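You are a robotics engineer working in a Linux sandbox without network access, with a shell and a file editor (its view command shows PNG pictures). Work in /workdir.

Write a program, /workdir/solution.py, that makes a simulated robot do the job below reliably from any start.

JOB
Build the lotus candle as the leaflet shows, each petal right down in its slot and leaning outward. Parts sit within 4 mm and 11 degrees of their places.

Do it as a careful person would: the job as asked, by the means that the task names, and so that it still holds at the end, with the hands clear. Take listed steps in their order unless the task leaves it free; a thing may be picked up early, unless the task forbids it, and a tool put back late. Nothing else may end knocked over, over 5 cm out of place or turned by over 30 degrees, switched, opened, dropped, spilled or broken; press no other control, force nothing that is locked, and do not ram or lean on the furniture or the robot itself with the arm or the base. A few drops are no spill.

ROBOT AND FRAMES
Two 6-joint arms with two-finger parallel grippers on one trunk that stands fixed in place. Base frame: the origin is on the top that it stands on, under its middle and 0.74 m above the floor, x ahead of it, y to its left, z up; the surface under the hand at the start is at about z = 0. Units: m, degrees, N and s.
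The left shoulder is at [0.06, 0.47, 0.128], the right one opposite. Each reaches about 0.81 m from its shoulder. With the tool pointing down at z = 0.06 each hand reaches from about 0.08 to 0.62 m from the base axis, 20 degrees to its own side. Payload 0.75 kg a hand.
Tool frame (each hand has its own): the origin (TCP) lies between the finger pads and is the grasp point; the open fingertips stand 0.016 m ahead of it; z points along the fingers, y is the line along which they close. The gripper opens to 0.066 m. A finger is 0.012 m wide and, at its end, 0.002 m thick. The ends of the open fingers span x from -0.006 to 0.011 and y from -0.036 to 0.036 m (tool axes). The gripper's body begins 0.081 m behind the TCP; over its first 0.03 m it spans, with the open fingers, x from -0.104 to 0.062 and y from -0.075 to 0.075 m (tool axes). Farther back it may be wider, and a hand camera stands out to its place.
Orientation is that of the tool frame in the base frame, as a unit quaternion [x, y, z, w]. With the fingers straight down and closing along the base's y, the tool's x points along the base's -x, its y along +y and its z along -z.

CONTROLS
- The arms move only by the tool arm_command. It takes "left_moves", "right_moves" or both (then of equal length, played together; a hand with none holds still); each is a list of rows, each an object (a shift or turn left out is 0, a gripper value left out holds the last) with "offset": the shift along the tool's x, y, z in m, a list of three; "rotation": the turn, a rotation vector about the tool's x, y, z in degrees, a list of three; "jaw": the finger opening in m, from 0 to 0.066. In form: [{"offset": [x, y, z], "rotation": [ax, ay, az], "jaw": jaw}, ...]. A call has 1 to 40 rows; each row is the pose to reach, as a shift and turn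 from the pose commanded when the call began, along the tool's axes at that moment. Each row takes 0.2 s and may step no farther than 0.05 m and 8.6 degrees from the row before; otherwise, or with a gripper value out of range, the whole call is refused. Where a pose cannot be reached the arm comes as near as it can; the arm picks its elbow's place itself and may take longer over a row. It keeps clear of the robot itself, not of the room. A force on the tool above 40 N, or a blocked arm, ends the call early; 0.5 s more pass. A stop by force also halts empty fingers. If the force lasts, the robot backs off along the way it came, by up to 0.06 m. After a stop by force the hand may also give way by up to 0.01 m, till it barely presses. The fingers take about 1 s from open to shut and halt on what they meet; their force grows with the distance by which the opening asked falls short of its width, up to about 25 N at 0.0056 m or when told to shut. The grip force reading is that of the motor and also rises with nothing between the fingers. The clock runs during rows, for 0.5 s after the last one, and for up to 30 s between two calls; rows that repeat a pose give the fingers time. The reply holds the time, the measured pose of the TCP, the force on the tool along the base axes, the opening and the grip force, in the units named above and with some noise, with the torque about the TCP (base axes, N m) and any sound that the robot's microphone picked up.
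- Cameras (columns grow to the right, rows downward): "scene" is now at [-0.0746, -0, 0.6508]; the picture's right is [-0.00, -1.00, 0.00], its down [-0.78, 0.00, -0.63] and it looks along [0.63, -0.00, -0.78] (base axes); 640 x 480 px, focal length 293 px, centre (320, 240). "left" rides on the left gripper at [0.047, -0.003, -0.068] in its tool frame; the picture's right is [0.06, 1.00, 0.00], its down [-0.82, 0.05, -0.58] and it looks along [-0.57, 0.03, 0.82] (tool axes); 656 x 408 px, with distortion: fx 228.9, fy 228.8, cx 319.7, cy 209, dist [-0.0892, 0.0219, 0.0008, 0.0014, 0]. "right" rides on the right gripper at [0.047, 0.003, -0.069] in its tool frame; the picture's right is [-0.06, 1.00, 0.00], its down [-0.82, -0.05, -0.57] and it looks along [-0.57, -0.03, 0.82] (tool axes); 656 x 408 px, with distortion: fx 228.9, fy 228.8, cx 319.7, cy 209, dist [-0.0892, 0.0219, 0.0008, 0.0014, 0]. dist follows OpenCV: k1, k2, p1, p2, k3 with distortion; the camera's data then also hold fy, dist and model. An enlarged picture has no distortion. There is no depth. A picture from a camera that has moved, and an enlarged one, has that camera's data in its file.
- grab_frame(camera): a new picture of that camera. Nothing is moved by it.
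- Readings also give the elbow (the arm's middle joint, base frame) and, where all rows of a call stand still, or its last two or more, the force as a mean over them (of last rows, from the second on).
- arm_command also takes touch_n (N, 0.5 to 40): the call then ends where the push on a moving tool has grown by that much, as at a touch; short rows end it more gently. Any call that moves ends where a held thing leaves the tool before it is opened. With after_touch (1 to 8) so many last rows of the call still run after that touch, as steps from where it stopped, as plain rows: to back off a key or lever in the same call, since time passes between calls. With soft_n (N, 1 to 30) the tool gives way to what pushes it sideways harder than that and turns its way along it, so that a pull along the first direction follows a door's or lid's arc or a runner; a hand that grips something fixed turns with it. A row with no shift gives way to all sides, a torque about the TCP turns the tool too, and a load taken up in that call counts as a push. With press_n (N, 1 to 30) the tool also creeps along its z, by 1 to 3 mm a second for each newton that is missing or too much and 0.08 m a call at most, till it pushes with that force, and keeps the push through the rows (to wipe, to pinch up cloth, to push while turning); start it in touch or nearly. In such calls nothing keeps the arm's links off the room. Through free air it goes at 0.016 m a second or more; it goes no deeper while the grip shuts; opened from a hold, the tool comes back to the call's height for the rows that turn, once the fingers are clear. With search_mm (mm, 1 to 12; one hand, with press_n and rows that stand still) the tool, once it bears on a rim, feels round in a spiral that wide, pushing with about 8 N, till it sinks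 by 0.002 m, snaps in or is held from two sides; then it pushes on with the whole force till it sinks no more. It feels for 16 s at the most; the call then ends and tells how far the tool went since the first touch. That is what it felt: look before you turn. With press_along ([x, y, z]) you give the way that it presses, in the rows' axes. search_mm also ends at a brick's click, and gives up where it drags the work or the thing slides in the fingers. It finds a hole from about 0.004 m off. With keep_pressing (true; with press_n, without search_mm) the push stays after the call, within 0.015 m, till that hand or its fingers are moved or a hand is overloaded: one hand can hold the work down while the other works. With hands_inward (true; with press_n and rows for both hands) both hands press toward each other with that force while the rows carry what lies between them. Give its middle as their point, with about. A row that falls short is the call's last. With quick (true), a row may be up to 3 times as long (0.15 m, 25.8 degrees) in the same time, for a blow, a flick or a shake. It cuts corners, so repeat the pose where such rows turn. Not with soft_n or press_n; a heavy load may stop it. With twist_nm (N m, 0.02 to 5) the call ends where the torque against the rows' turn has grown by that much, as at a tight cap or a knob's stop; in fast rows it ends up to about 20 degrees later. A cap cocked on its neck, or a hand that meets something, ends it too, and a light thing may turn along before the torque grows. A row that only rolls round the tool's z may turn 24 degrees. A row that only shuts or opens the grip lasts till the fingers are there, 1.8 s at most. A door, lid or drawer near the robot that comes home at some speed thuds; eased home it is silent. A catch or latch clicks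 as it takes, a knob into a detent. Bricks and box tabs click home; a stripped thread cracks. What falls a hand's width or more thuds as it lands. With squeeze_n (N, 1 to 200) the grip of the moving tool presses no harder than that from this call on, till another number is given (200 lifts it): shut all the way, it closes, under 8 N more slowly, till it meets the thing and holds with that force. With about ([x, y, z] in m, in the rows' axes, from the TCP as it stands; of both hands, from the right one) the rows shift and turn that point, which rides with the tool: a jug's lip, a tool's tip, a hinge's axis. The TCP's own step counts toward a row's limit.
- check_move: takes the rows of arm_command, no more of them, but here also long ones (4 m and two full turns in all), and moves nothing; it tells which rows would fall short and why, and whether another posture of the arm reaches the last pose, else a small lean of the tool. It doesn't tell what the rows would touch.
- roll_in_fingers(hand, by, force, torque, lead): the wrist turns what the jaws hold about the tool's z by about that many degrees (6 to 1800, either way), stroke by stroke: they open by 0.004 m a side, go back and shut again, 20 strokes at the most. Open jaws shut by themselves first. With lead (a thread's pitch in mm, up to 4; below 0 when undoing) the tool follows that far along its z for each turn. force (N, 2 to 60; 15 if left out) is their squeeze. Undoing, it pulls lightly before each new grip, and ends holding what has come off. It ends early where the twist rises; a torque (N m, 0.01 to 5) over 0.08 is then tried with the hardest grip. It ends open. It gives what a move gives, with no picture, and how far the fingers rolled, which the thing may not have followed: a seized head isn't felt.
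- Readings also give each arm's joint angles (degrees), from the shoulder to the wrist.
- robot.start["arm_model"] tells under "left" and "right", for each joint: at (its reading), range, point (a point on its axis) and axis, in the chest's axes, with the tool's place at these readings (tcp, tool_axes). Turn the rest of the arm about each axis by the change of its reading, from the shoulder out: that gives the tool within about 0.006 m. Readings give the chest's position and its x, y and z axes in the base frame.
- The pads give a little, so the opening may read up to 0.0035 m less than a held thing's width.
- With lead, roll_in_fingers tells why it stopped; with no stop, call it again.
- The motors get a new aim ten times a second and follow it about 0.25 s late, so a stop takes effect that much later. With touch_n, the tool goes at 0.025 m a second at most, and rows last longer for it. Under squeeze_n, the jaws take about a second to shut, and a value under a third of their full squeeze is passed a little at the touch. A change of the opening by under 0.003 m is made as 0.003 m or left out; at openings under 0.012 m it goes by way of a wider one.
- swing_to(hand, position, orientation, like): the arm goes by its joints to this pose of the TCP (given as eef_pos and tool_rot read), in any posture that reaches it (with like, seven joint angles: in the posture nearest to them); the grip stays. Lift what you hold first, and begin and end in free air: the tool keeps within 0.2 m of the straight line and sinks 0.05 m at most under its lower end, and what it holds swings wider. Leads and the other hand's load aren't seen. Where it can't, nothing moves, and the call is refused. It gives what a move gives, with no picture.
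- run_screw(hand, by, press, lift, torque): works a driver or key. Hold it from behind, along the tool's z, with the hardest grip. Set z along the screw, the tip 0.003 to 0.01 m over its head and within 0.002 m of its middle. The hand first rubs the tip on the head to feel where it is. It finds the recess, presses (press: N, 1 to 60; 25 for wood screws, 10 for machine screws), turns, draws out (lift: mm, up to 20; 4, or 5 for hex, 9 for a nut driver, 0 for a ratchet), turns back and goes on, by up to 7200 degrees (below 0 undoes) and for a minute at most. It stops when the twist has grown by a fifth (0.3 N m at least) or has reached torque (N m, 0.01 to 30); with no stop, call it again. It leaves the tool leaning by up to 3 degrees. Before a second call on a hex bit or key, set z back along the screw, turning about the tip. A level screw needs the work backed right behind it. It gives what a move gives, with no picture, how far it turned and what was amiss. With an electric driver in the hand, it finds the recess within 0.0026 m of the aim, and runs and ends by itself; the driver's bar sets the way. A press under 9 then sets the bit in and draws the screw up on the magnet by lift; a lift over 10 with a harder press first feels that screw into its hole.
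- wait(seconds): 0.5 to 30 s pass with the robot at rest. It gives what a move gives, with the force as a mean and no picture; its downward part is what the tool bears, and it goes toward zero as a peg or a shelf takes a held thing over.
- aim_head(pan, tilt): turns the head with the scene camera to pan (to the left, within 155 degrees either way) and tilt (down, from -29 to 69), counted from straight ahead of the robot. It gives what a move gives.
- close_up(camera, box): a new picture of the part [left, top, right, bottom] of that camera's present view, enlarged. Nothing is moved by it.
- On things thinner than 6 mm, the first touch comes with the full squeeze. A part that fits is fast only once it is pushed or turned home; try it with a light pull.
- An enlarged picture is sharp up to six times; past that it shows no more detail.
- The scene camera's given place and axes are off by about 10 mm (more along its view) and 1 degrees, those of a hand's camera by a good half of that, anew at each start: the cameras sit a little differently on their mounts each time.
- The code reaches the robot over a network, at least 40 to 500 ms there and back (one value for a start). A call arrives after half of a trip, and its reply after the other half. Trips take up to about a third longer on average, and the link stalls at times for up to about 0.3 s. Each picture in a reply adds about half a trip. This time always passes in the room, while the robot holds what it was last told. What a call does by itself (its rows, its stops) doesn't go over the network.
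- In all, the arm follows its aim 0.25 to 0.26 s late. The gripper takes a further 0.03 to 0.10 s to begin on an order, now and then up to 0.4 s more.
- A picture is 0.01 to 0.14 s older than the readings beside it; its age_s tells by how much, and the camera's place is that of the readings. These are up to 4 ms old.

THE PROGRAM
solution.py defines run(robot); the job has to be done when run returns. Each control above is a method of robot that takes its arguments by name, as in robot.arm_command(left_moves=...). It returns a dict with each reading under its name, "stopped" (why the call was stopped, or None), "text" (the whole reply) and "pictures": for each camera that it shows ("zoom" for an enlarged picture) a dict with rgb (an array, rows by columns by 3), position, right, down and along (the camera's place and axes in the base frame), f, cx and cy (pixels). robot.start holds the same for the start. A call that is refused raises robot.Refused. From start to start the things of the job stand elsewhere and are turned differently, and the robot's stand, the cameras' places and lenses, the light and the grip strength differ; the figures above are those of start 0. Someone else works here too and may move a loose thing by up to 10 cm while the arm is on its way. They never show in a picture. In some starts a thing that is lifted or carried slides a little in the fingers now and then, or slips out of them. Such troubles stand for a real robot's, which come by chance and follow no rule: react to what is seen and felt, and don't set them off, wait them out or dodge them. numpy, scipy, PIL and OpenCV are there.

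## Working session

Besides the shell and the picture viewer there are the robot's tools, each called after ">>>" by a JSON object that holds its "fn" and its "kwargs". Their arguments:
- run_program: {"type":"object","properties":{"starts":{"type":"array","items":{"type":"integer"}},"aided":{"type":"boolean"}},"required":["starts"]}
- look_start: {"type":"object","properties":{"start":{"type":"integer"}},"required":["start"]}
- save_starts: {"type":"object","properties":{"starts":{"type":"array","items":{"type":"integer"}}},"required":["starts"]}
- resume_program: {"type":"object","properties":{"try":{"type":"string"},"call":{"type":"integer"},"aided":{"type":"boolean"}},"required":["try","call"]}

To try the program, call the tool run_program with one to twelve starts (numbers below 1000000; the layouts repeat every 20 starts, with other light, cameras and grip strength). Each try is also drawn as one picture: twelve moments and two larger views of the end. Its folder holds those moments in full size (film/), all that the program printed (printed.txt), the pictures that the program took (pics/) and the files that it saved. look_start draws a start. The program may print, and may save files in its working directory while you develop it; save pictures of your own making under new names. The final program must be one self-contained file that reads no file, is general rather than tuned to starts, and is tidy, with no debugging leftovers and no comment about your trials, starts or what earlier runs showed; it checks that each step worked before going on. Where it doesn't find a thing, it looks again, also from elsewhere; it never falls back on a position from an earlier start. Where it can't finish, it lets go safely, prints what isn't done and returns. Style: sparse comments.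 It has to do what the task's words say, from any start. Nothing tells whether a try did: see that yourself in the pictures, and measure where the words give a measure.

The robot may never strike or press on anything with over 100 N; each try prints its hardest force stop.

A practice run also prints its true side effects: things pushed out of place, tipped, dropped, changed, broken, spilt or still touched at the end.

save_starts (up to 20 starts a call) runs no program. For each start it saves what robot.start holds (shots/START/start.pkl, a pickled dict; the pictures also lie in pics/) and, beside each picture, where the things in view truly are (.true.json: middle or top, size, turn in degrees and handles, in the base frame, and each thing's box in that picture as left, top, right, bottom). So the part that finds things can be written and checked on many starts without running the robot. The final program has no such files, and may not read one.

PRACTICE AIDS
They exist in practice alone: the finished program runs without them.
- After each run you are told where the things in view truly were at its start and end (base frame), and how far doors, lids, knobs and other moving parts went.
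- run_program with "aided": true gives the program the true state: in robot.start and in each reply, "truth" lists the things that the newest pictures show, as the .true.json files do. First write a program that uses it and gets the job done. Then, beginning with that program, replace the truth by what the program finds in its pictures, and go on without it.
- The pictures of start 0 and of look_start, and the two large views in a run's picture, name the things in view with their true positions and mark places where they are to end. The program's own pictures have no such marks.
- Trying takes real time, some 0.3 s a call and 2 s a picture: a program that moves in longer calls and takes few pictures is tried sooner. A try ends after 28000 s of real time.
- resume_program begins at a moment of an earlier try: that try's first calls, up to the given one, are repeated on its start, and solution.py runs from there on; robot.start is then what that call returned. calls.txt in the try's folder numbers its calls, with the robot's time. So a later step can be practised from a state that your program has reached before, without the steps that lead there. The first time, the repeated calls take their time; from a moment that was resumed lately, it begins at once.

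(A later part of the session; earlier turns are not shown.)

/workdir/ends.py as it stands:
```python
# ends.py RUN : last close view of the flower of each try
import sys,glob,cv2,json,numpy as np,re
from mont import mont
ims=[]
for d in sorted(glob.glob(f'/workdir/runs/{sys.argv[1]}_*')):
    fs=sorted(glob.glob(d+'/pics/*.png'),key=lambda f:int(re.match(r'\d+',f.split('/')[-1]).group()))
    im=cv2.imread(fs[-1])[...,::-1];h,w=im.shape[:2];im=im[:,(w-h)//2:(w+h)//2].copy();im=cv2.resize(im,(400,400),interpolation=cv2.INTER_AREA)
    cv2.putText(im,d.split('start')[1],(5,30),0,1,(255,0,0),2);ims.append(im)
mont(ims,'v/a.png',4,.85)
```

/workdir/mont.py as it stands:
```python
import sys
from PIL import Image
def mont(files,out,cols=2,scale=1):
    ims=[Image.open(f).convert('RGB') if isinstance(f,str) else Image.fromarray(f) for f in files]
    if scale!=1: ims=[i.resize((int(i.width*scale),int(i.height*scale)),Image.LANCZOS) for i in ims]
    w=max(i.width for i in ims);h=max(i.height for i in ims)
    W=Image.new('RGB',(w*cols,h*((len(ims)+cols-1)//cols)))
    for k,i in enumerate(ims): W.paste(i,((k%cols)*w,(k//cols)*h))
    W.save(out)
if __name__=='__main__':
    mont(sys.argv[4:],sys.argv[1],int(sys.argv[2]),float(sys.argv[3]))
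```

>>> {"fn": "run_program", "kwargs": {"starts": [202,203,204,207,209,210,211,212,215,216,217,218]}}

```text
start 202: the program ran to its end; ended at 7463 s after 2188 calls; force stops 0; side effects: none; picture: runs/038_start202/film.png
truly, at the start (base frame, m): lotus base middle [0.311, -0.083, 0.026], turned -95.0 degrees; lotus petal middle [0.253, 0.236, 0.035], turned -89.0 degrees; lotus petal middle [0.254, 0.166, 0.035], turned -89.0 degrees; lotus petal middle [0.255, 0.096, 0.035], turned -89.0 degrees; lotus petal middle [0.349, 0.36, 0.002], turned -65.0 degrees; lotus petal middle [0.324, 0.167, 0.035], turned -89.0 degrees; lotus petal middle [0.325, 0.097, 0.035], turned -89.0 degrees; lotus petal middle [0.443, 0.228, 0.002], turned -3.0 degrees; lotus petal middle [0.394, 0.116, 0.035], turned -89.0 degrees; lotus petal middle [0.286, -0.265, 0.039], turned -86.0 degrees; lotus petal middle [0.29, -0.335, 0.039], turned -86.0 degrees; lotus petal middle [0.157, -0.344, 0.002], turned -111.0 degrees; lotus petal middle [0.356, -0.26, 0.039], turned -86.0 degrees; lotus petal middle [0.36, -0.33, 0.039], turned -86.0 degrees; lotus petal middle [0.364, -0.4, 0.039], turned -86.0 degrees; lotus petal middle [0.418, -0.248, 0.038], turned -86.0 degrees
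truly, at the end (base frame, m): lotus base middle [0.311, -0.083, 0.026], turned -95.0 degrees; lotus petal middle [0.352, -0.004, 0.04], turned -27.0 degrees; lotus petal middle [0.232, -0.042, 0.04], turned 63.0 degrees; lotus petal middle [0.397, -0.056, 0.04], turned -72.0 degrees; lotus petal middle [0.338, -0.168, 0.04], turned -162.0 degrees; lotus petal middle [0.284, 0.002, 0.04], turned 18.0 degrees; lotus petal middle [0.226, -0.111, 0.04], turned 108.0 degrees; lotus petal middle [0.391, -0.124, 0.04], turned -117.0 degrees; lotus petal middle [0.27, -0.163, 0.04], turned 153.0 degrees; lotus petal middle [0.346, -0.034, 0.057], turned -35.0 degrees; lotus petal middle [0.371, -0.087, 0.057], turned -95.0 degrees; lotus petal middle [0.278, -0.133, 0.057], turned 145.0 degrees; lotus petal middle [0.285, -0.029, 0.057], turned 25.0 degrees; lotus petal middle [0.252, -0.078, 0.057], turned 85.0 degrees; lotus petal middle [0.337, -0.137, 0.057], turned -155.0 degrees; lotus petal middle [0.336, -0.061, 0.069], turned -50.0 degrees
DROP blue 4 [249. -57. 113.] from base 69
Trouble: dropped
DROP pink 9 [266. -90. 115.] from base 43
Trouble: dropped
Trouble: the grip missed the pink petal
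DROP pink 11 [ 332. -260.  115.] from base 172
Trouble: dropped
Trouble: the right arm fell short
DROP white 16 [ 275. -107.  111.] from base 39
Trouble: dropped
Trouble: the grip missed the white petal
Not seated: white petal 3, candle 1
time 7463 calls 2188 seated 17

start 203: the program ran to its end; ended at 2220 s after 862 calls; force stops 0; side effects: none; picture: runs/038_start203/film.png
truly, at the start (base frame, m): lotus base middle [0.287, -0.074, 0.026], turned -88.0 degrees; lotus petal middle [0.231, 0.261, 0.035], turned -86.0 degrees; lotus petal middle [0.236, 0.191, 0.035], turned -86.0 degrees; lotus petal middle [0.241, 0.121, 0.035], turned -86.0 degrees; lotus petal middle [0.132, 0.338, 0.002], turned -32.0 degrees; lotus petal middle [0.306, 0.196, 0.035], turned -86.0 degrees; lotus petal middle [0.311, 0.126, 0.035], turned -86.0 degrees; lotus petal middle [0.277, 0.429, 0.002], turned 41.0 degrees; lotus petal middle [0.38, 0.148, 0.035], turned -86.0 degrees; lotus petal middle [0.215, -0.245, 0.021], turned -91.0 degrees; lotus petal middle [0.239, -0.319, 0.039], turned -90.0 degrees; lotus petal middle [0.239, -0.389, 0.039], turned -90.0 degrees; lotus petal middle [0.31, -0.249, 0.039], turned -90.0 degrees; lotus petal middle [0.309, -0.319, 0.039], turned -90.0 degrees; lotus petal middle [0.309, -0.389, 0.039], turned -90.0 degrees; lotus petal middle [0.373, -0.241, 0.038], turned -90.0 degrees
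truly, at the end (base frame, m): lotus base middle [0.287, -0.074, 0.026], turned -88.0 degrees; lotus petal middle [0.368, -0.036, 0.04], turned -65.0 degrees; lotus petal middle [0.371, -0.105, 0.04], turned -110.0 degrees; lotus petal middle [0.202, -0.043, 0.04], turned 70.0 degrees; lotus petal middle [0.255, -0.158, 0.04], turned 160.0 degrees; lotus petal middle [0.249, 0.007, 0.04], turned 25.0 degrees; lotus petal middle [0.206, -0.112, 0.04], turned 115.0 degrees; lotus petal middle [0.324, -0.155, 0.04], turned -155.0 degrees; lotus petal middle [0.318, 0.01, 0.04], turned -20.0 degrees; lotus petal middle [0.255, -0.023, 0.057], turned 32.0 degrees; lotus petal middle [0.315, -0.021, 0.057], turned -28.0 degrees; lotus petal middle [0.259, -0.127, 0.057], turned 152.0 degrees; lotus petal middle [0.319, -0.124, 0.057], turned -148.0 degrees; lotus petal middle [0.347, -0.071, 0.057], turned -88.0 degrees; lotus petal middle [0.227, -0.076, 0.057], turned 92.0 degrees; lotus petal middle [0.311, -0.096, 0.069], turned -133.0 degrees
DROP blue 5 [240. 121. 127.] from base 199
Trouble: dropped
DROP pink 9 [ 277. -227.  143.] from base 156
Trouble: dropped
Trouble: the grip missed the pink petal
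DROP pink 13 [262. -63. 189.] from base 29
Trouble: dropped
DROP white 14 [ 322. -144.  117.] from base 79
Trouble: dropped
Trouble: stopped in row 19 (right hand): the held thing left the tool; the commanded pose is now the measured one
The lotus candle is built.
time 2218 calls 862 seated 19

start 204: the program ran to its end; ended at 2401 s after 936 calls; force stops 0; side effects: none; picture: runs/038_start204/film.png
truly, at the start (base frame, m): lotus base middle [0.333, 0.008, 0.026], turned -95.0 degrees; lotus petal middle [0.27, 0.327, 0.035], turned -92.0 degrees; lotus petal middle [0.267, 0.257, 0.035], turned -92.0 degrees; lotus petal middle [0.264, 0.187, 0.035], turned -92.0 degrees; lotus petal middle [0.382, 0.392, 0.002], turned -165.0 degrees; lotus petal middle [0.337, 0.254, 0.035], turned -92.0 degrees; lotus petal middle [0.334, 0.184, 0.035], turned -92.0 degrees; lotus petal middle [0.552, 0.226, 0.004], turned 179.0 degrees; lotus petal middle [0.405, 0.199, 0.035], turned -92.0 degrees; lotus petal middle [0.151, -0.239, 0.039], turned -71.0 degrees; lotus petal middle [0.174, -0.305, 0.039], turned -71.0 degrees; lotus petal middle [0.196, -0.372, 0.039], turned -71.0 degrees; lotus petal middle [0.218, -0.216, 0.039], turned -71.0 degrees; lotus petal middle [0.24, -0.283, 0.039], turned -71.0 degrees; lotus petal middle [0.263, -0.349, 0.039], turned -71.0 degrees; lotus petal middle [0.275, -0.188, 0.038], turned -71.0 degrees
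truly, at the end (base frame, m): lotus base middle [0.333, 0.008, 0.026], turned -95.0 degrees; lotus petal middle [0.254, 0.049, 0.04], turned 62.0 degrees; lotus petal middle [0.307, 0.093, 0.04], turned 17.0 degrees; lotus petal middle [0.419, 0.034, 0.04], turned -73.0 degrees; lotus petal middle [0.412, -0.034, 0.04], turned -118.0 degrees; lotus petal middle [0.375, 0.087, 0.04], turned -28.0 degrees; lotus petal middle [0.36, -0.078, 0.04], turned -163.0 degrees; lotus petal middle [0.292, -0.072, 0.04], turned 152.0 degrees; lotus petal middle [0.248, -0.019, 0.04], turned 107.0 degrees; lotus petal middle [0.299, -0.042, 0.057], turned 145.0 degrees; lotus petal middle [0.358, -0.047, 0.057], turned -155.0 degrees; lotus petal middle [0.274, 0.013, 0.057], turned 85.0 degrees; lotus petal middle [0.368, 0.057, 0.057], turned -35.0 degrees; lotus petal middle [0.393, 0.002, 0.057], turned -95.0 degrees; lotus petal middle [0.308, 0.062, 0.057], turned 25.0 degrees; lotus petal middle [0.308, -0.014, 0.069], turned 130.0 degrees
DROP blue 3 [411. 362. 106.] from base 363
Trouble: dropped
DROP pink 8 [363. -37. 112.] from base 47
Trouble: dropped
DROP pink 12 [ 293. -132.  164.] from base 146
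Trouble: dropped
Trouble: the right arm cannot go straight there
DROP white 17 [361. -48. 127.] from base 56
Trouble: dropped
The lotus candle is built.
time 2399 calls 936 seated 19

start 207: the program ran to its end; ended at 2180 s after 765 calls; force stops 0; side effects: none; picture: runs/038_start207/film.png
truly, at the start (base frame, m): lotus base middle [0.297, -0.04, 0.026], turned -90.0 degrees; lotus petal middle [0.111, 0.271, 0.035], turned -75.0 degrees; lotus petal middle [0.129, 0.204, 0.035], turned -75.0 degrees; lotus petal middle [0.148, 0.136, 0.035], turned -75.0 degrees; lotus petal middle [0.178, 0.29, 0.035], turned -75.0 degrees; lotus petal middle [0.197, 0.222, 0.035], turned -75.0 degrees; lotus petal middle [0.215, 0.155, 0.035], turned -75.0 degrees; lotus petal middle [0.535, 0.241, 0.002], turned -72.0 degrees; lotus petal middle [0.278, 0.19, 0.035], turned -75.0 degrees; lotus petal middle [0.164, -0.236, 0.002], turned -152.0 degrees; lotus petal middle [0.232, -0.337, 0.039], turned -83.0 degrees; lotus petal middle [0.241, -0.406, 0.039], turned -83.0 degrees; lotus petal middle [0.293, -0.259, 0.039], turned -83.0 degrees; lotus petal middle [0.302, -0.328, 0.039], turned -83.0 degrees; lotus petal middle [0.31, -0.398, 0.039], turned -83.0 degrees; lotus petal middle [0.355, -0.242, 0.038], turned -83.0 degrees
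truly, at the end (base frame, m): lotus base middle [0.297, -0.04, 0.026], turned -90.0 degrees; lotus petal middle [0.379, -0.006, 0.04], turned -67.0 degrees; lotus petal middle [0.214, -0.075, 0.04], turned 113.0 degrees; lotus petal middle [0.331, -0.123, 0.04], turned -157.0 degrees; lotus petal middle [0.331, 0.043, 0.04], turned -22.0 degrees; lotus petal middle [0.379, -0.075, 0.04], turned -112.0 degrees; lotus petal middle [0.262, 0.042, 0.04], turned 23.0 degrees; lotus petal middle [0.263, -0.123, 0.04], turned 158.0 degrees; lotus petal middle [0.214, -0.007, 0.04], turned 68.0 degrees; lotus petal middle [0.357, -0.04, 0.057], turned -90.0 degrees; lotus petal middle [0.237, -0.041, 0.057], turned 90.0 degrees; lotus petal middle [0.326, 0.012, 0.057], turned -30.0 degrees; lotus petal middle [0.327, -0.092, 0.057], turned -150.0 degrees; lotus petal middle [0.266, 0.011, 0.057], turned 30.0 degrees; lotus petal middle [0.267, -0.092, 0.057], turned 150.0 degrees; lotus petal middle [0.321, -0.063, 0.069], turned -135.0 degrees
DROP blue 4 [319.  33. 119.] from base 72
Trouble: dropped
DROP pink 10 [ 354. -191.  134.] from base 164
Trouble: dropped
The pink petal is not as expected; looking again.
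DROP pink 11 [ 333. -217.  135.] from base 183
Trouble: dropped
Trouble: the grip missed the pink petal
DROP white 14 [ 321. -109.  110.] from base 76
Trouble: dropped
The white petal is not as expected; looking again.
The white petal is not as expected; looking again.
The white petal is not as expected; looking again.
The white petal is not as expected; looking again.
The white petal is not as expected; looking again.
The white petal is not as expected; looking again.
Trouble: the grip missed the white petal
The white petal is not as expected; looking again.
The white petal is not as expected; looking again.
The lotus candle is built.
time 2178 calls 765 seated 19

start 209: the program ran to its end; ended at 1650 s after 731 calls; force stops 0; side effects: none; picture: runs/038_start209/film.png
truly, at the start (base frame, m): lotus base middle [0.335, -0.095, 0.026], turned -84.0 degrees; lotus petal middle [0.276, 0.23, 0.035], turned -90.0 degrees; lotus petal middle [0.276, 0.16, 0.035], turned -90.0 degrees; lotus petal middle [0.276, 0.09, 0.035], turned -90.0 degrees; lotus petal middle [0.255, 0.348, 0.002], turned 42.0 degrees; lotus petal middle [0.346, 0.16, 0.035], turned -90.0 degrees; lotus petal middle [0.346, 0.09, 0.035], turned -90.0 degrees; lotus petal middle [0.47, 0.311, 0.002], turned -172.0 degrees; lotus petal middle [0.416, 0.107, 0.035], turned -90.0 degrees; lotus petal middle [0.237, -0.308, 0.039], turned -92.0 degrees; lotus petal middle [0.235, -0.378, 0.039], turned -92.0 degrees; lotus petal middle [0.233, -0.448, 0.039], turned -92.0 degrees; lotus petal middle [0.307, -0.31, 0.039], turned -92.0 degrees; lotus petal middle [0.305, -0.38, 0.039], turned -92.0 degrees; lotus petal middle [0.303, -0.45, 0.039], turned -92.0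 degrees; lotus petal middle [0.37, -0.303, 0.038], turned -92.0 degrees
truly, at the end (base frame, m): lotus base middle [0.336, -0.095, 0.026], turned -84.0 degrees; lotus petal middle [0.361, -0.01, 0.04], turned -17.0 degrees; lotus petal middle [0.25, -0.07, 0.04], turned 73.0 degrees; lotus petal middle [0.414, -0.053, 0.04], turned -62.0 degrees; lotus petal middle [0.421, -0.121, 0.04], turned -107.0 degrees; lotus petal middle [0.31, -0.181, 0.04], turned 163.0 degrees; lotus petal middle [0.257, -0.138, 0.04], turned 118.0 degrees; lotus petal middle [0.378, -0.174, 0.04], turned -152.0 degrees; lotus petal middle [0.293, -0.017, 0.04], turned 28.0 degrees; lotus petal middle [0.3, -0.047, 0.057], turned 36.0 degrees; lotus petal middle [0.36, -0.041, 0.057], turned -24.0 degrees; lotus petal middle [0.395, -0.089, 0.057], turned -84.0 degrees; lotus petal middle [0.311, -0.15, 0.057], turned 156.0 degrees; lotus petal middle [0.371, -0.144, 0.057], turned -144.0 degrees; lotus petal middle [0.276, -0.101, 0.057], turned 96.0 degrees; lotus petal middle [0.356, -0.07, 0.069], turned -39.0 degrees
DROP blue 1 [322.  71. 119.] from base 167
Trouble: dropped
The blue petal is not as expected; looking again.
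DROP pink 8 [ 257. -243.  136.] from base 165
Trouble: dropped
DROP pink 13 [ 293. -156.  248.] from base 71
Trouble: dropped
Trouble: the grip missed the pink petal
DROP white 14 [ 362. -302.   75.] from base 208
Trouble: dropped
The lotus candle is built.
time 1648 calls 731 seated 19

start 210: the program ran to its end; ended at 1621 s after 664 calls; force stops 0; side effects: none; picture: runs/038_start210/film.png
truly, at the start (base frame, m): lotus base middle [0.29, -0.094, 0.026], turned -90.0 degrees; lotus petal middle [0.276, 0.23, 0.035], turned -90.0 degrees; lotus petal middle [0.14, 0.057, 0.002], turned 129.0 degrees; lotus petal middle [0.276, 0.09, 0.035], turned -90.0 degrees; lotus petal middle [0.202, 0.304, 0.002], turned 180.0 degrees; lotus petal middle [0.346, 0.16, 0.035], turned -90.0 degrees; lotus petal middle [0.346, 0.09, 0.035], turned -90.0 degrees; lotus petal middle [0.439, 0.175, 0.019], turned 118.0 degrees; lotus petal middle [0.416, 0.107, 0.035], turned -90.0 degrees; lotus petal middle [0.189, -0.288, 0.002], turned -82.0 degrees; lotus petal middle [0.281, -0.369, 0.039], turned -93.0 degrees; lotus petal middle [0.227, -0.441, 0.015], turned -114.0 degrees; lotus petal middle [0.355, -0.303, 0.039], turned -93.0 degrees; lotus petal middle [0.351, -0.373, 0.039], turned -93.0 degrees; lotus petal middle [0.348, -0.443, 0.039], turned -93.0 degrees; lotus petal middle [0.418, -0.297, 0.038], turned -93.0 degrees
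truly, at the end (base frame, m): lotus base middle [0.29, -0.094, 0.026], turned -90.0 degrees; lotus petal middle [0.256, -0.011, 0.04], turned 22.0 degrees; lotus petal middle [0.372, -0.129, 0.04], turned -113.0 degrees; lotus petal middle [0.207, -0.128, 0.04], turned 112.0 degrees; lotus petal middle [0.323, -0.177, 0.04], turned -158.0 degrees; lotus petal middle [0.325, -0.012, 0.04], turned -23.0 degrees; lotus petal middle [0.373, -0.061, 0.04], turned -68.0 degrees; lotus petal middle [0.207, -0.059, 0.04], turned 67.0 degrees; lotus petal middle [0.255, -0.177, 0.04], turned 157.0 degrees; lotus petal middle [0.26, -0.042, 0.057], turned 30.0 degrees; lotus petal middle [0.23, -0.093, 0.057], turned 90.0 degrees; lotus petal middle [0.259, -0.146, 0.057], turned 150.0 degrees; lotus petal middle [0.32, -0.043, 0.057], turned -30.0 degrees; lotus petal middle [0.35, -0.095, 0.057], turned -90.0 degrees; lotus petal middle [0.319, -0.146, 0.057], turned -150.0 degrees; lotus petal middle [0.313, -0.117, 0.069], turned -136.0 degrees
DROP blue 1 [353.  50. 111.] from base 154
Trouble: dropped
DROP pink 10 [ 319. -133.  111.] from base 47
Trouble: dropped
DROP pink 11 [ 346. -370.   47.] from base 282
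Trouble: dropped
DROP white 14 [ 417. -293.  111.] from base 236
Trouble: dropped
The lotus candle is built.
time 1619 calls 664 seated 19

start 211: the program ran to its end; ended at 2066 s after 750 calls; force stops 0; side effects: none; picture: runs/038_start211/film.png
truly, at the start (base frame, m): lotus base middle [0.355, -0.092, 0.026], turned -92.0 degrees; lotus petal middle [0.24, 0.255, 0.002], turned 140.0 degrees; lotus petal middle [0.302, 0.145, 0.035], turned -89.0 degrees; lotus petal middle [0.304, 0.075, 0.035], turned -89.0 degrees; lotus petal middle [0.333, 0.319, 0.002], turned -107.0 degrees; lotus petal middle [0.372, 0.147, 0.035], turned -89.0 degrees; lotus petal middle [0.374, 0.077, 0.035], turned -89.0 degrees; lotus petal middle [0.461, 0.226, 0.019], turned 69.0 degrees; lotus petal middle [0.443, 0.096, 0.035], turned -89.0 degrees; lotus petal middle [0.294, -0.307, 0.039], turned -96.0 degrees; lotus petal middle [0.286, -0.376, 0.039], turned -96.0 degrees; lotus petal middle [0.278, -0.446, 0.039], turned -96.0 degrees; lotus petal middle [0.363, -0.314, 0.039], turned -96.0 degrees; lotus petal middle [0.356, -0.384, 0.039], turned -96.0 degrees; lotus petal middle [0.348, -0.454, 0.039], turned -96.0 degrees; lotus petal middle [0.427, -0.313, 0.038], turned -96.0 degrees
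truly, at the end (base frame, m): lotus base middle [0.355, -0.093, 0.026], turned -92.0 degrees; lotus petal middle [0.271, -0.123, 0.04], turned 110.0 degrees; lotus petal middle [0.274, -0.055, 0.04], turned 65.0 degrees; lotus petal middle [0.385, -0.177, 0.04], turned -160.0 degrees; lotus petal middle [0.436, -0.13, 0.04], turned -115.0 degrees; lotus petal middle [0.393, -0.011, 0.04], turned -25.0 degrees; lotus petal middle [0.317, -0.174, 0.04], turned 155.0 degrees; lotus petal middle [0.439, -0.061, 0.04], turned -70.0 degrees; lotus petal middle [0.324, -0.009, 0.04], turned 20.0 degrees; lotus petal middle [0.327, -0.039, 0.057], turned 28.0 degrees; lotus petal middle [0.387, -0.042, 0.057], turned -32.0 degrees; lotus petal middle [0.415, -0.095, 0.057], turned -92.0 degrees; lotus petal middle [0.383, -0.145, 0.057], turned -152.0 degrees; lotus petal middle [0.322, -0.143, 0.057], turned 148.0 degrees; lotus petal middle [0.295, -0.09, 0.057], turned 88.0 degrees; lotus petal middle [0.379, -0.071, 0.069], turned -47.0 degrees
The blue petal is not as expected; looking again.
DROP blue 4 [314. -26. 111.] from base 77
Trouble: dropped
DROP pink 9 [ 296. -241.  126.] from base 158
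Trouble: dropped
DROP pink 12 [ 348. -343.  114.] from base 249
Trouble: dropped
DROP white 17 [ 414. -343.  113.] from base 257
Trouble: dropped
The lotus candle is built.
time 2061 calls 750 seated 19

start 212: the program ran to its end; ended at 2012 s after 800 calls; force stops 0; side effects: none; picture: runs/038_start212/film.png
truly, at the start (base frame, m): lotus base middle [0.29, -0.061, 0.026], turned -95.0 degrees; lotus petal middle [0.212, 0.267, 0.035], turned -87.0 degrees; lotus petal middle [0.216, 0.197, 0.035], turned -87.0 degrees; lotus petal middle [0.22, 0.127, 0.035], turned -87.0 degrees; lotus petal middle [0.311, 0.387, 0.002], turned -70.0 degrees; lotus petal middle [0.286, 0.201, 0.035], turned -87.0 degrees; lotus petal middle [0.29, 0.131, 0.035], turned -87.0 degrees; lotus petal middle [0.387, 0.382, 0.002], turned -84.0 degrees; lotus petal middle [0.413, 0.109, 0.002], turned -179.0 degrees; lotus petal middle [0.06, -0.201, 0.002], turned 93.0 degrees; lotus petal middle [0.241, -0.311, 0.039], turned -87.0 degrees; lotus petal middle [0.245, -0.381, 0.039], turned -87.0 degrees; lotus petal middle [0.307, -0.237, 0.039], turned -87.0 degrees; lotus petal middle [0.311, -0.307, 0.039], turned -87.0 degrees; lotus petal middle [0.315, -0.377, 0.039], turned -87.0 degrees; lotus petal middle [0.369, -0.225, 0.038], turned -87.0 degrees
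truly, at the end (base frame, m): lotus base middle [0.29, -0.061, 0.026], turned -95.0 degrees; lotus petal middle [0.375, -0.035, 0.04], turned -73.0 degrees; lotus petal middle [0.263, 0.024, 0.04], turned 17.0 degrees; lotus petal middle [0.331, 0.018, 0.04], turned -28.0 degrees; lotus petal middle [0.317, -0.147, 0.04], turned -163.0 degrees; lotus petal middle [0.21, -0.02, 0.04], turned 62.0 degrees; lotus petal middle [0.204, -0.088, 0.04], turned 107.0 degrees; lotus petal middle [0.248, -0.141, 0.04], turned 152.0 degrees; lotus petal middle [0.369, -0.103, 0.04], turned -118.0 degrees; lotus petal middle [0.314, -0.116, 0.057], turned -155.0 degrees; lotus petal middle [0.264, -0.007, 0.057], turned 25.0 degrees; lotus petal middle [0.23, -0.056, 0.057], turned 85.0 degrees; lotus petal middle [0.325, -0.013, 0.057], turned -35.0 degrees; lotus petal middle [0.349, -0.067, 0.057], turned -95.0 degrees; lotus petal middle [0.255, -0.111, 0.057], turned 145.0 degrees; lotus petal middle [0.315, -0.04, 0.069], turned -50.0 degrees
DROP blue 5 [258.  56. 122.] from base 124
Trouble: dropped
Trouble: the grip missed the blue petal
DROP pink 9 [ 264. -136.  130.] from base 80
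Trouble: dropped
Trouble: the grip missed the pink petal
DROP pink 12 [ 326. -335.  110.] from base 274
Trouble: dropped
DROP white 14 [ 387. -306.  118.] from base 260
Trouble: dropped
Trouble: no white petal where one was seen
Trouble: no white petal where one was seen
The lotus candle is built.
time 2009 calls 800 seated 19

start 215: the program ran to its end; ended at 1765 s after 731 calls; force stops 0; side effects: none; picture: runs/038_start215/film.png
truly, at the start (base frame, m): lotus base middle [0.29, -0.05, 0.026], turned -98.0 degrees; lotus petal middle [0.179, 0.286, 0.017], turned -80.0 degrees; lotus petal middle [0.226, 0.21, 0.035], turned -90.0 degrees; lotus petal middle [0.226, 0.14, 0.035], turned -90.0 degrees; lotus petal middle [0.281, 0.383, 0.002], turned -20.0 degrees; lotus petal middle [0.296, 0.21, 0.035], turned -90.0 degrees; lotus petal middle [0.296, 0.14, 0.035], turned -90.0 degrees; lotus petal middle [0.477, 0.284, 0.002], turned -104.0 degrees; lotus petal middle [0.366, 0.157, 0.035], turned -90.0 degrees; lotus petal middle [0.177, -0.288, 0.002], turned -168.0 degrees; lotus petal middle [0.23, -0.348, 0.039], turned -91.0 degrees; lotus petal middle [0.071, -0.237, 0.002], turned 27.0 degrees; lotus petal middle [0.301, -0.279, 0.039], turned -91.0 degrees; lotus petal middle [0.3, -0.349, 0.039], turned -91.0 degrees; lotus petal middle [0.299, -0.419, 0.039], turned -91.0 degrees; lotus petal middle [0.364, -0.271, 0.038], turned -91.0 degrees
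truly, at the end (base frame, m): lotus base middle [0.29, -0.05, 0.026], turned -98.0 degrees; lotus petal middle [0.213, -0.004, 0.04], turned 59.0 degrees; lotus petal middle [0.268, 0.037, 0.04], turned 14.0 degrees; lotus petal middle [0.203, -0.072, 0.04], turned 104.0 degrees; lotus petal middle [0.245, -0.127, 0.04], turned 149.0 degrees; lotus petal middle [0.335, 0.028, 0.04], turned -31.0 degrees; lotus petal middle [0.376, -0.017, 0.044], turned -72.0 degrees; lotus petal middle [0.312, -0.136, 0.04], turned -166.0 degrees; lotus petal middle [0.367, -0.095, 0.04], turned -121.0 degrees; lotus petal middle [0.253, -0.097, 0.057], turned 142.0 degrees; lotus petal middle [0.327, -0.002, 0.057], turned -38.0 degrees; lotus petal middle [0.349, -0.058, 0.057], turned -98.0 degrees; lotus petal middle [0.231, -0.041, 0.057], turned 82.0 degrees; lotus petal middle [0.313, -0.105, 0.057], turned -158.0 degrees; lotus petal middle [0.268, 0.006, 0.057], turned 22.0 degrees; lotus petal middle [0.317, -0.03, 0.069], turned -53.0 degrees
DROP blue 2 [343. -24. 121.] from base 52
Trouble: dropped
The blue petal is not as expected; looking again.
Trouble: the left arm cannot go straight there
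The blue petal is not as expected; looking again.
DROP pink 10 [ 340. -294.  135.] from base 249
Trouble: dropped
DROP pink 13 [ 38. 228. 109.] from base 379
Trouble: dropped
DROP white 16 [286. -33. 114.] from base 19
Trouble: dropped
The lotus candle is built.
time 1764 calls 731 seated 19

start 216: the program ran to its end; ended at 1677 s after 642 calls; force stops 0; side effects: none; picture: runs/038_start216/film.png
truly, at the start (base frame, m): lotus base middle [0.35, -0.088, 0.026], turned -99.0 degrees; lotus petal middle [0.221, 0.233, 0.035], turned -75.0 degrees; lotus petal middle [0.239, 0.166, 0.035], turned -75.0 degrees; lotus petal middle [0.258, 0.098, 0.035], turned -75.0 degrees; lotus petal middle [0.288, 0.252, 0.035], turned -75.0 degrees; lotus petal middle [0.307, 0.184, 0.035], turned -75.0 degrees; lotus petal middle [0.325, 0.117, 0.035], turned -75.0 degrees; lotus petal middle [0.569, 0.14, 0.002], turned -134.0 degrees; lotus petal middle [0.388, 0.153, 0.035], turned -75.0 degrees; lotus petal middle [0.243, -0.302, 0.039], turned -86.0 degrees; lotus petal middle [0.248, -0.372, 0.039], turned -86.0 degrees; lotus petal middle [0.195, -0.476, 0.002], turned 158.0 degrees; lotus petal middle [0.313, -0.297, 0.039], turned -86.0 degrees; lotus petal middle [0.318, -0.367, 0.039], turned -86.0 degrees; lotus petal middle [0.322, -0.437, 0.039], turned -86.0 degrees; lotus petal middle [0.376, -0.284, 0.038], turned -86.0 degrees
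truly, at the end (base frame, m): lotus base middle [0.35, -0.088, 0.026], turned -99.0 degrees; lotus petal middle [0.274, -0.041, 0.04], turned 58.0 degrees; lotus petal middle [0.426, -0.135, 0.04], turned -122.0 degrees; lotus petal middle [0.303, -0.165, 0.04], turned 148.0 degrees; lotus petal middle [0.263, -0.109, 0.04], turned 103.0 degrees; lotus petal middle [0.329, -0.001, 0.04], turned 13.0 degrees; lotus petal middle [0.437, -0.068, 0.04], turned -77.0 degrees; lotus petal middle [0.372, -0.175, 0.04], turned -166.0 degrees; lotus petal middle [0.397, -0.012, 0.04], turned -32.0 degrees; lotus petal middle [0.388, -0.041, 0.057], turned -39.0 degrees; lotus petal middle [0.291, -0.079, 0.057], turned 81.0 degrees; lotus petal middle [0.169, -0.484, 0.002], turned 100.0 degrees; lotus petal middle [0.409, -0.098, 0.057], turned -99.0 degrees; lotus petal middle [0.312, -0.135, 0.057], turned 141.0 degrees; lotus petal middle [0.371, -0.144, 0.057], turned -159.0 degrees; lotus petal middle [0.376, -0.284, 0.038], turned -86.0 degrees
DROP blue 1 [287.  70. 112.] from base 168
Trouble: dropped
Trouble: stopped in row 3 (right hand): the held thing left the tool; the commanded pose is now the measured one
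Trouble: the grip missed the blue petal
DROP pink 9 [306. -78. 112.] from base 46
Trouble: dropped
Trouble: the grip missed the pink petal
Trouble: no pink petal where one was seen
Trouble: no pink petal where one was seen
Not seated: pink petal 3, white petal 1, white petal 2, white petal 3, white petal 4, candle 1
time 1676 calls 642 seated 13

start 217: the program ran to its end; ended at 6356 s after 2158 calls; force stops 0; side effects: none; picture: runs/038_start217/film.png
truly, at the start (base frame, m): lotus base middle [0.346, -0.11, 0.026], turned -91.0 degrees; lotus petal middle [0.203, 0.217, 0.019], turned -107.0 degrees; lotus petal middle [0.246, 0.15, 0.035], turned -86.0 degrees; lotus petal middle [0.251, 0.08, 0.035], turned -86.0 degrees; lotus petal middle [0.377, 0.345, 0.002], turned 113.0 degrees; lotus petal middle [0.316, 0.155, 0.035], turned -86.0 degrees; lotus petal middle [0.321, 0.085, 0.035], turned -86.0 degrees; lotus petal middle [0.411, 0.202, 0.019], turned 58.0 degrees; lotus petal middle [0.389, 0.107, 0.035], turned -86.0 degrees; lotus petal middle [0.292, -0.313, 0.039], turned -108.0 degrees; lotus petal middle [0.27, -0.38, 0.039], turned -108.0 degrees; lotus petal middle [0.249, -0.447, 0.039], turned -108.0 degrees; lotus petal middle [0.358, -0.335, 0.039], turned -108.0 degrees; lotus petal middle [0.337, -0.401, 0.039], turned -108.0 degrees; lotus petal middle [0.316, -0.468, 0.039], turned -108.0 degrees; lotus petal middle [0.421, -0.345, 0.038], turned -108.0 degrees
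truly, at the end (base frame, m): lotus base middle [0.346, -0.11, 0.026], turned -91.0 degrees; lotus petal middle [0.156, -0.02, 0.002], turned 90.0 degrees; lotus petal middle [0.263, -0.142, 0.04], turned 111.0 degrees; lotus petal middle [0.379, -0.193, 0.04], turned -159.0 degrees; lotus petal middle [0.31, -0.191, 0.04], turned 156.0 degrees; lotus petal middle [0.313, -0.026, 0.04], turned 21.0 degrees; lotus petal middle [0.43, -0.077, 0.04], turned -69.0 degrees; lotus petal middle [0.264, -0.074, 0.04], turned 66.0 degrees; lotus petal middle [0.382, -0.027, 0.04], turned -24.0 degrees; lotus petal middle [0.406, -0.11, 0.057], turned -91.0 degrees; lotus petal middle [0.377, -0.058, 0.057], turned -31.0 degrees; lotus petal middle [0.315, -0.161, 0.057], turned 149.0 degrees; lotus petal middle [0.375, -0.162, 0.057], turned -151.0 degrees; lotus petal middle [0.286, -0.108, 0.057], turned 89.0 degrees; lotus petal middle [0.464, -0.117, 0.015], turned 98.0 degrees; lotus petal middle [0.421, -0.345, 0.038], turned -108.0 degrees
DROP blue 7 [ 413. -133.  111.] from base 70
Trouble: dropped
DROP pink 8 [ 301. -272.  121.] from base 172
Trouble: dropped
DROP pink 11 [ 401. -123.  114.] from base 55
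Trouble: dropped
Not seated: blue petal 8, pink petal 3, white petal 1, white petal 2, white petal 3, white petal 4, candle 1
time 6356 calls 2158 seated 12

start 218: the program ran to its end; ended at 6204 s after 2083 calls; force stops 0; side effects: none; picture: runs/038_start218/film.png
truly, at the start (base frame, m): lotus base middle [0.34, -0.114, 0.026], turned -97.0 degrees; lotus petal middle [0.165, 0.225, 0.017], turned -76.0 degrees; lotus petal middle [0.242, 0.184, 0.035], turned -61.0 degrees; lotus petal middle [0.277, 0.123, 0.035], turned -61.0 degrees; lotus petal middle [0.266, 0.329, 0.016], turned 165.0 degrees; lotus petal middle [0.303, 0.218, 0.035], turned -61.0 degrees; lotus petal middle [0.338, 0.157, 0.035], turned -61.0 degrees; lotus petal middle [0.548, 0.183, 0.002], turned -173.0 degrees; lotus petal middle [0.39, 0.207, 0.035], turned -61.0 degrees; lotus petal middle [0.253, -0.336, 0.039], turned -92.0 degrees; lotus petal middle [0.25, -0.406, 0.039], turned -92.0 degrees; lotus petal middle [0.247, -0.476, 0.039], turned -92.0 degrees; lotus petal middle [0.323, -0.339, 0.039], turned -92.0 degrees; lotus petal middle [0.32, -0.409, 0.039], turned -92.0 degrees; lotus petal middle [0.277, -0.549, 0.002], turned -177.0 degrees; lotus petal middle [0.386, -0.333, 0.038], turned -92.0 degrees
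truly, at the end (base frame, m): lotus base middle [0.34, -0.114, 0.026], turned -97.0 degrees; lotus petal middle [0.418, -0.159, 0.04], turned -120.0 degrees; lotus petal middle [0.254, -0.137, 0.04], turned 105.0 degrees; lotus petal middle [0.364, -0.2, 0.04], turned -165.0 degrees; lotus petal middle [0.297, -0.192, 0.04], turned 150.0 degrees; lotus petal middle [0.316, -0.028, 0.04], turned 15.0 degrees; lotus petal middle [0.427, -0.091, 0.04], turned -75.0 degrees; lotus petal middle [0.385, -0.036, 0.04], turned -30.0 degrees; lotus petal middle [0.263, -0.069, 0.04], turned 60.0 degrees; lotus petal middle [0.377, -0.066, 0.057], turned -37.0 degrees; lotus petal middle [0.4, -0.121, 0.057], turned -97.0 degrees; lotus petal middle [0.317, -0.059, 0.057], turned 23.0 degrees; lotus petal middle [0.281, -0.107, 0.057], turned 83.0 degrees; lotus petal middle [0.304, -0.162, 0.057], turned 143.0 degrees; lotus petal middle [0.364, -0.169, 0.057], turned -157.0 degrees; lotus petal middle [0.321, -0.088, 0.069], turned 38.0 degrees
DROP blue 4 [279. -80. 113.] from base 69
Trouble: dropped
The blue petal is not as expected; looking again.
The blue petal is not as expected; looking again.
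DROP pink 8 [ 291. -169.  127.] from base 73
Trouble: dropped
Trouble: the grip missed the pink petal
DROP pink 12 [ 354. -148.  128.] from base 37
Trouble: dropped
DROP white 16 [ 418. -257.  126.] from base 163
Trouble: dropped
Not seated: white petal 3, candle 1
time 6204 calls 2083 seated 17
```

```bash
cd /workdir && cat rec.py sv2.py rr.py dv.sh && python ends.py 038
```

```text
import sys,re,glob
for f in sorted(glob.glob(f'runs/{sys.argv[1]}*/dev.txt')):
    L=open(f).read().split('\n'); i=0
    while i<len(L):
        if 'DROP' in L[i] or 'left the tool' in L[i] and 'CALL' in L[i]:
            t0=float(L[i].split()[0]); ev=[]; j=i+1
            while j<len(L) and 'DROP' not in L[j] and ' plan ' not in L[j][:20]+' x' or False:
                if j>=len(L)-1: break
                j+=1
            out=[]
            for l in L[i+1:]:
                if not l or 'DROP' in l: break
                w=l.split()
                if w[2]=='identify': out.append('id'+('(none)' if 'None' in l else ''))
                elif w[2] in('push','make_room','search','set_down','follow_base'): out.append(w[2])
                elif w[2]=='lay': out.append('lay')
                elif w[2]=='plan' and len(w)>4 and w[4]!='None': out.append(w[4]+w[6])
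                elif 'is seated' in l: out.append('OK')
                elif '>>' in l and 'dropped' not in l and 'built' not in l: out.append('!'+l.split('>> ')[1].replace('Trouble: ','')[:22]+'!')
            s=' '.join(out); s=re.sub(r'( ?w\d+R OK)+',' .',s); print(f.split('/')[1][4:],int(t0),s[:int(sys.argv[2]) if len(sys.argv)>2 else 330])
        i+=1
# sv2.py run:n run:n ... : logged views of several runs, with share maps when kind given as run:n:kind
from rr import *
ims=[];D={}
for a in sys.argv[1:]:
    r,n,*k=a.split(':');d=D.setdefault(r,getlog(r));e=d['log'][int(n)];v,im=getview(e)
    if k: im=np.dstack([(v.share(k[0])*255).astype(np.uint8)]*3)
    else:
        for kk,P in e['fits']:
            if kk!='base': cv2.drawContours(im,cv2.findContours(SHAPES[kk].mask(v,P),0,1)[0],-1,(255,255,0),1)
    cv2.putText(im,a,(5,20),0,.7,(255,0,0),2);ims.append(cv2.resize(im,(640,640*im.shape[0]//im.shape[1]),interpolation=cv2.INTER_AREA))
mont(ims,'v/a.png',min(len(ims),3 if len(ims)>4 else 2),.75 if len(ims)>4 else 1)
# helpers: rebuild room/arms from a logged run
from lib import *
import glob,collections,time
globals().update(load('geo','kin','view','base','shape','room','find','arm','calib','plan','route','eyes'))
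from mont import mont
def getlog(run): return pickle.load(open(glob.glob(f'/workdir/runs/{run}*/log.pkl')[0],'rb'))
def getview(e):
    p=dict(e['p']);p['rgb']=cv2.imdecode(p['rgb'],1)[...,::-1].copy();v=View(p,e['view'],e['cast'])
    if 'covered' in e: v.covered=cv2.imdecode(e['covered'],0)
    return v,p['rgb']
class R: pass
def mkarms(s,d=None):
    r=R();r.start=pickle.load(open(f'/workdir/shots/{s%20}/start.pkl','rb'));link=Link(r);arms=[Arm(link,h) for h in('left','right')]
    if d:
        for a in arms: a.offset,a.mount,a.cast=d['arms'][a.side][:3]
    return arms
def mkroom(e,arms):
    room=Room([a.kin.shoulder*[1,1,0] for a in arms]);room.base,room.racks,room.leaflet=e['base'],list(e['racks']),e['leaflet'];room.clutter=0.
    for k,P,rk,sl,ex in e['parts']:
        p=Part(SHAPES[k],P,rk);p.slot,p.examined=sl,ex;room.parts.append(p)
    return room
def sh(T): return '[%.1f %.1f %.1f|%.1f %.1f %.1f]' % (*(T[:3, 3] * 1e3), *(Rotation.from_matrix(T[:3, :3]).as_euler('ZYX') / DEG))
#!/bin/bash
# dv.sh RUN [from_call [lines]] : condensed dev log
awk -v f=${2:-0} '{c=$2; sub("#","",c); if (c+0>=f) print}' runs/$1/dev.txt | grep -v "glide miss\| cal \|jaw [1-9]\|v[0-9]* base 0.[5-9]\|v[0-9]* part \(0.[7-9]\|1\)\|sits True" | cut -c1-${4:-170} | head -${3:-80}
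```

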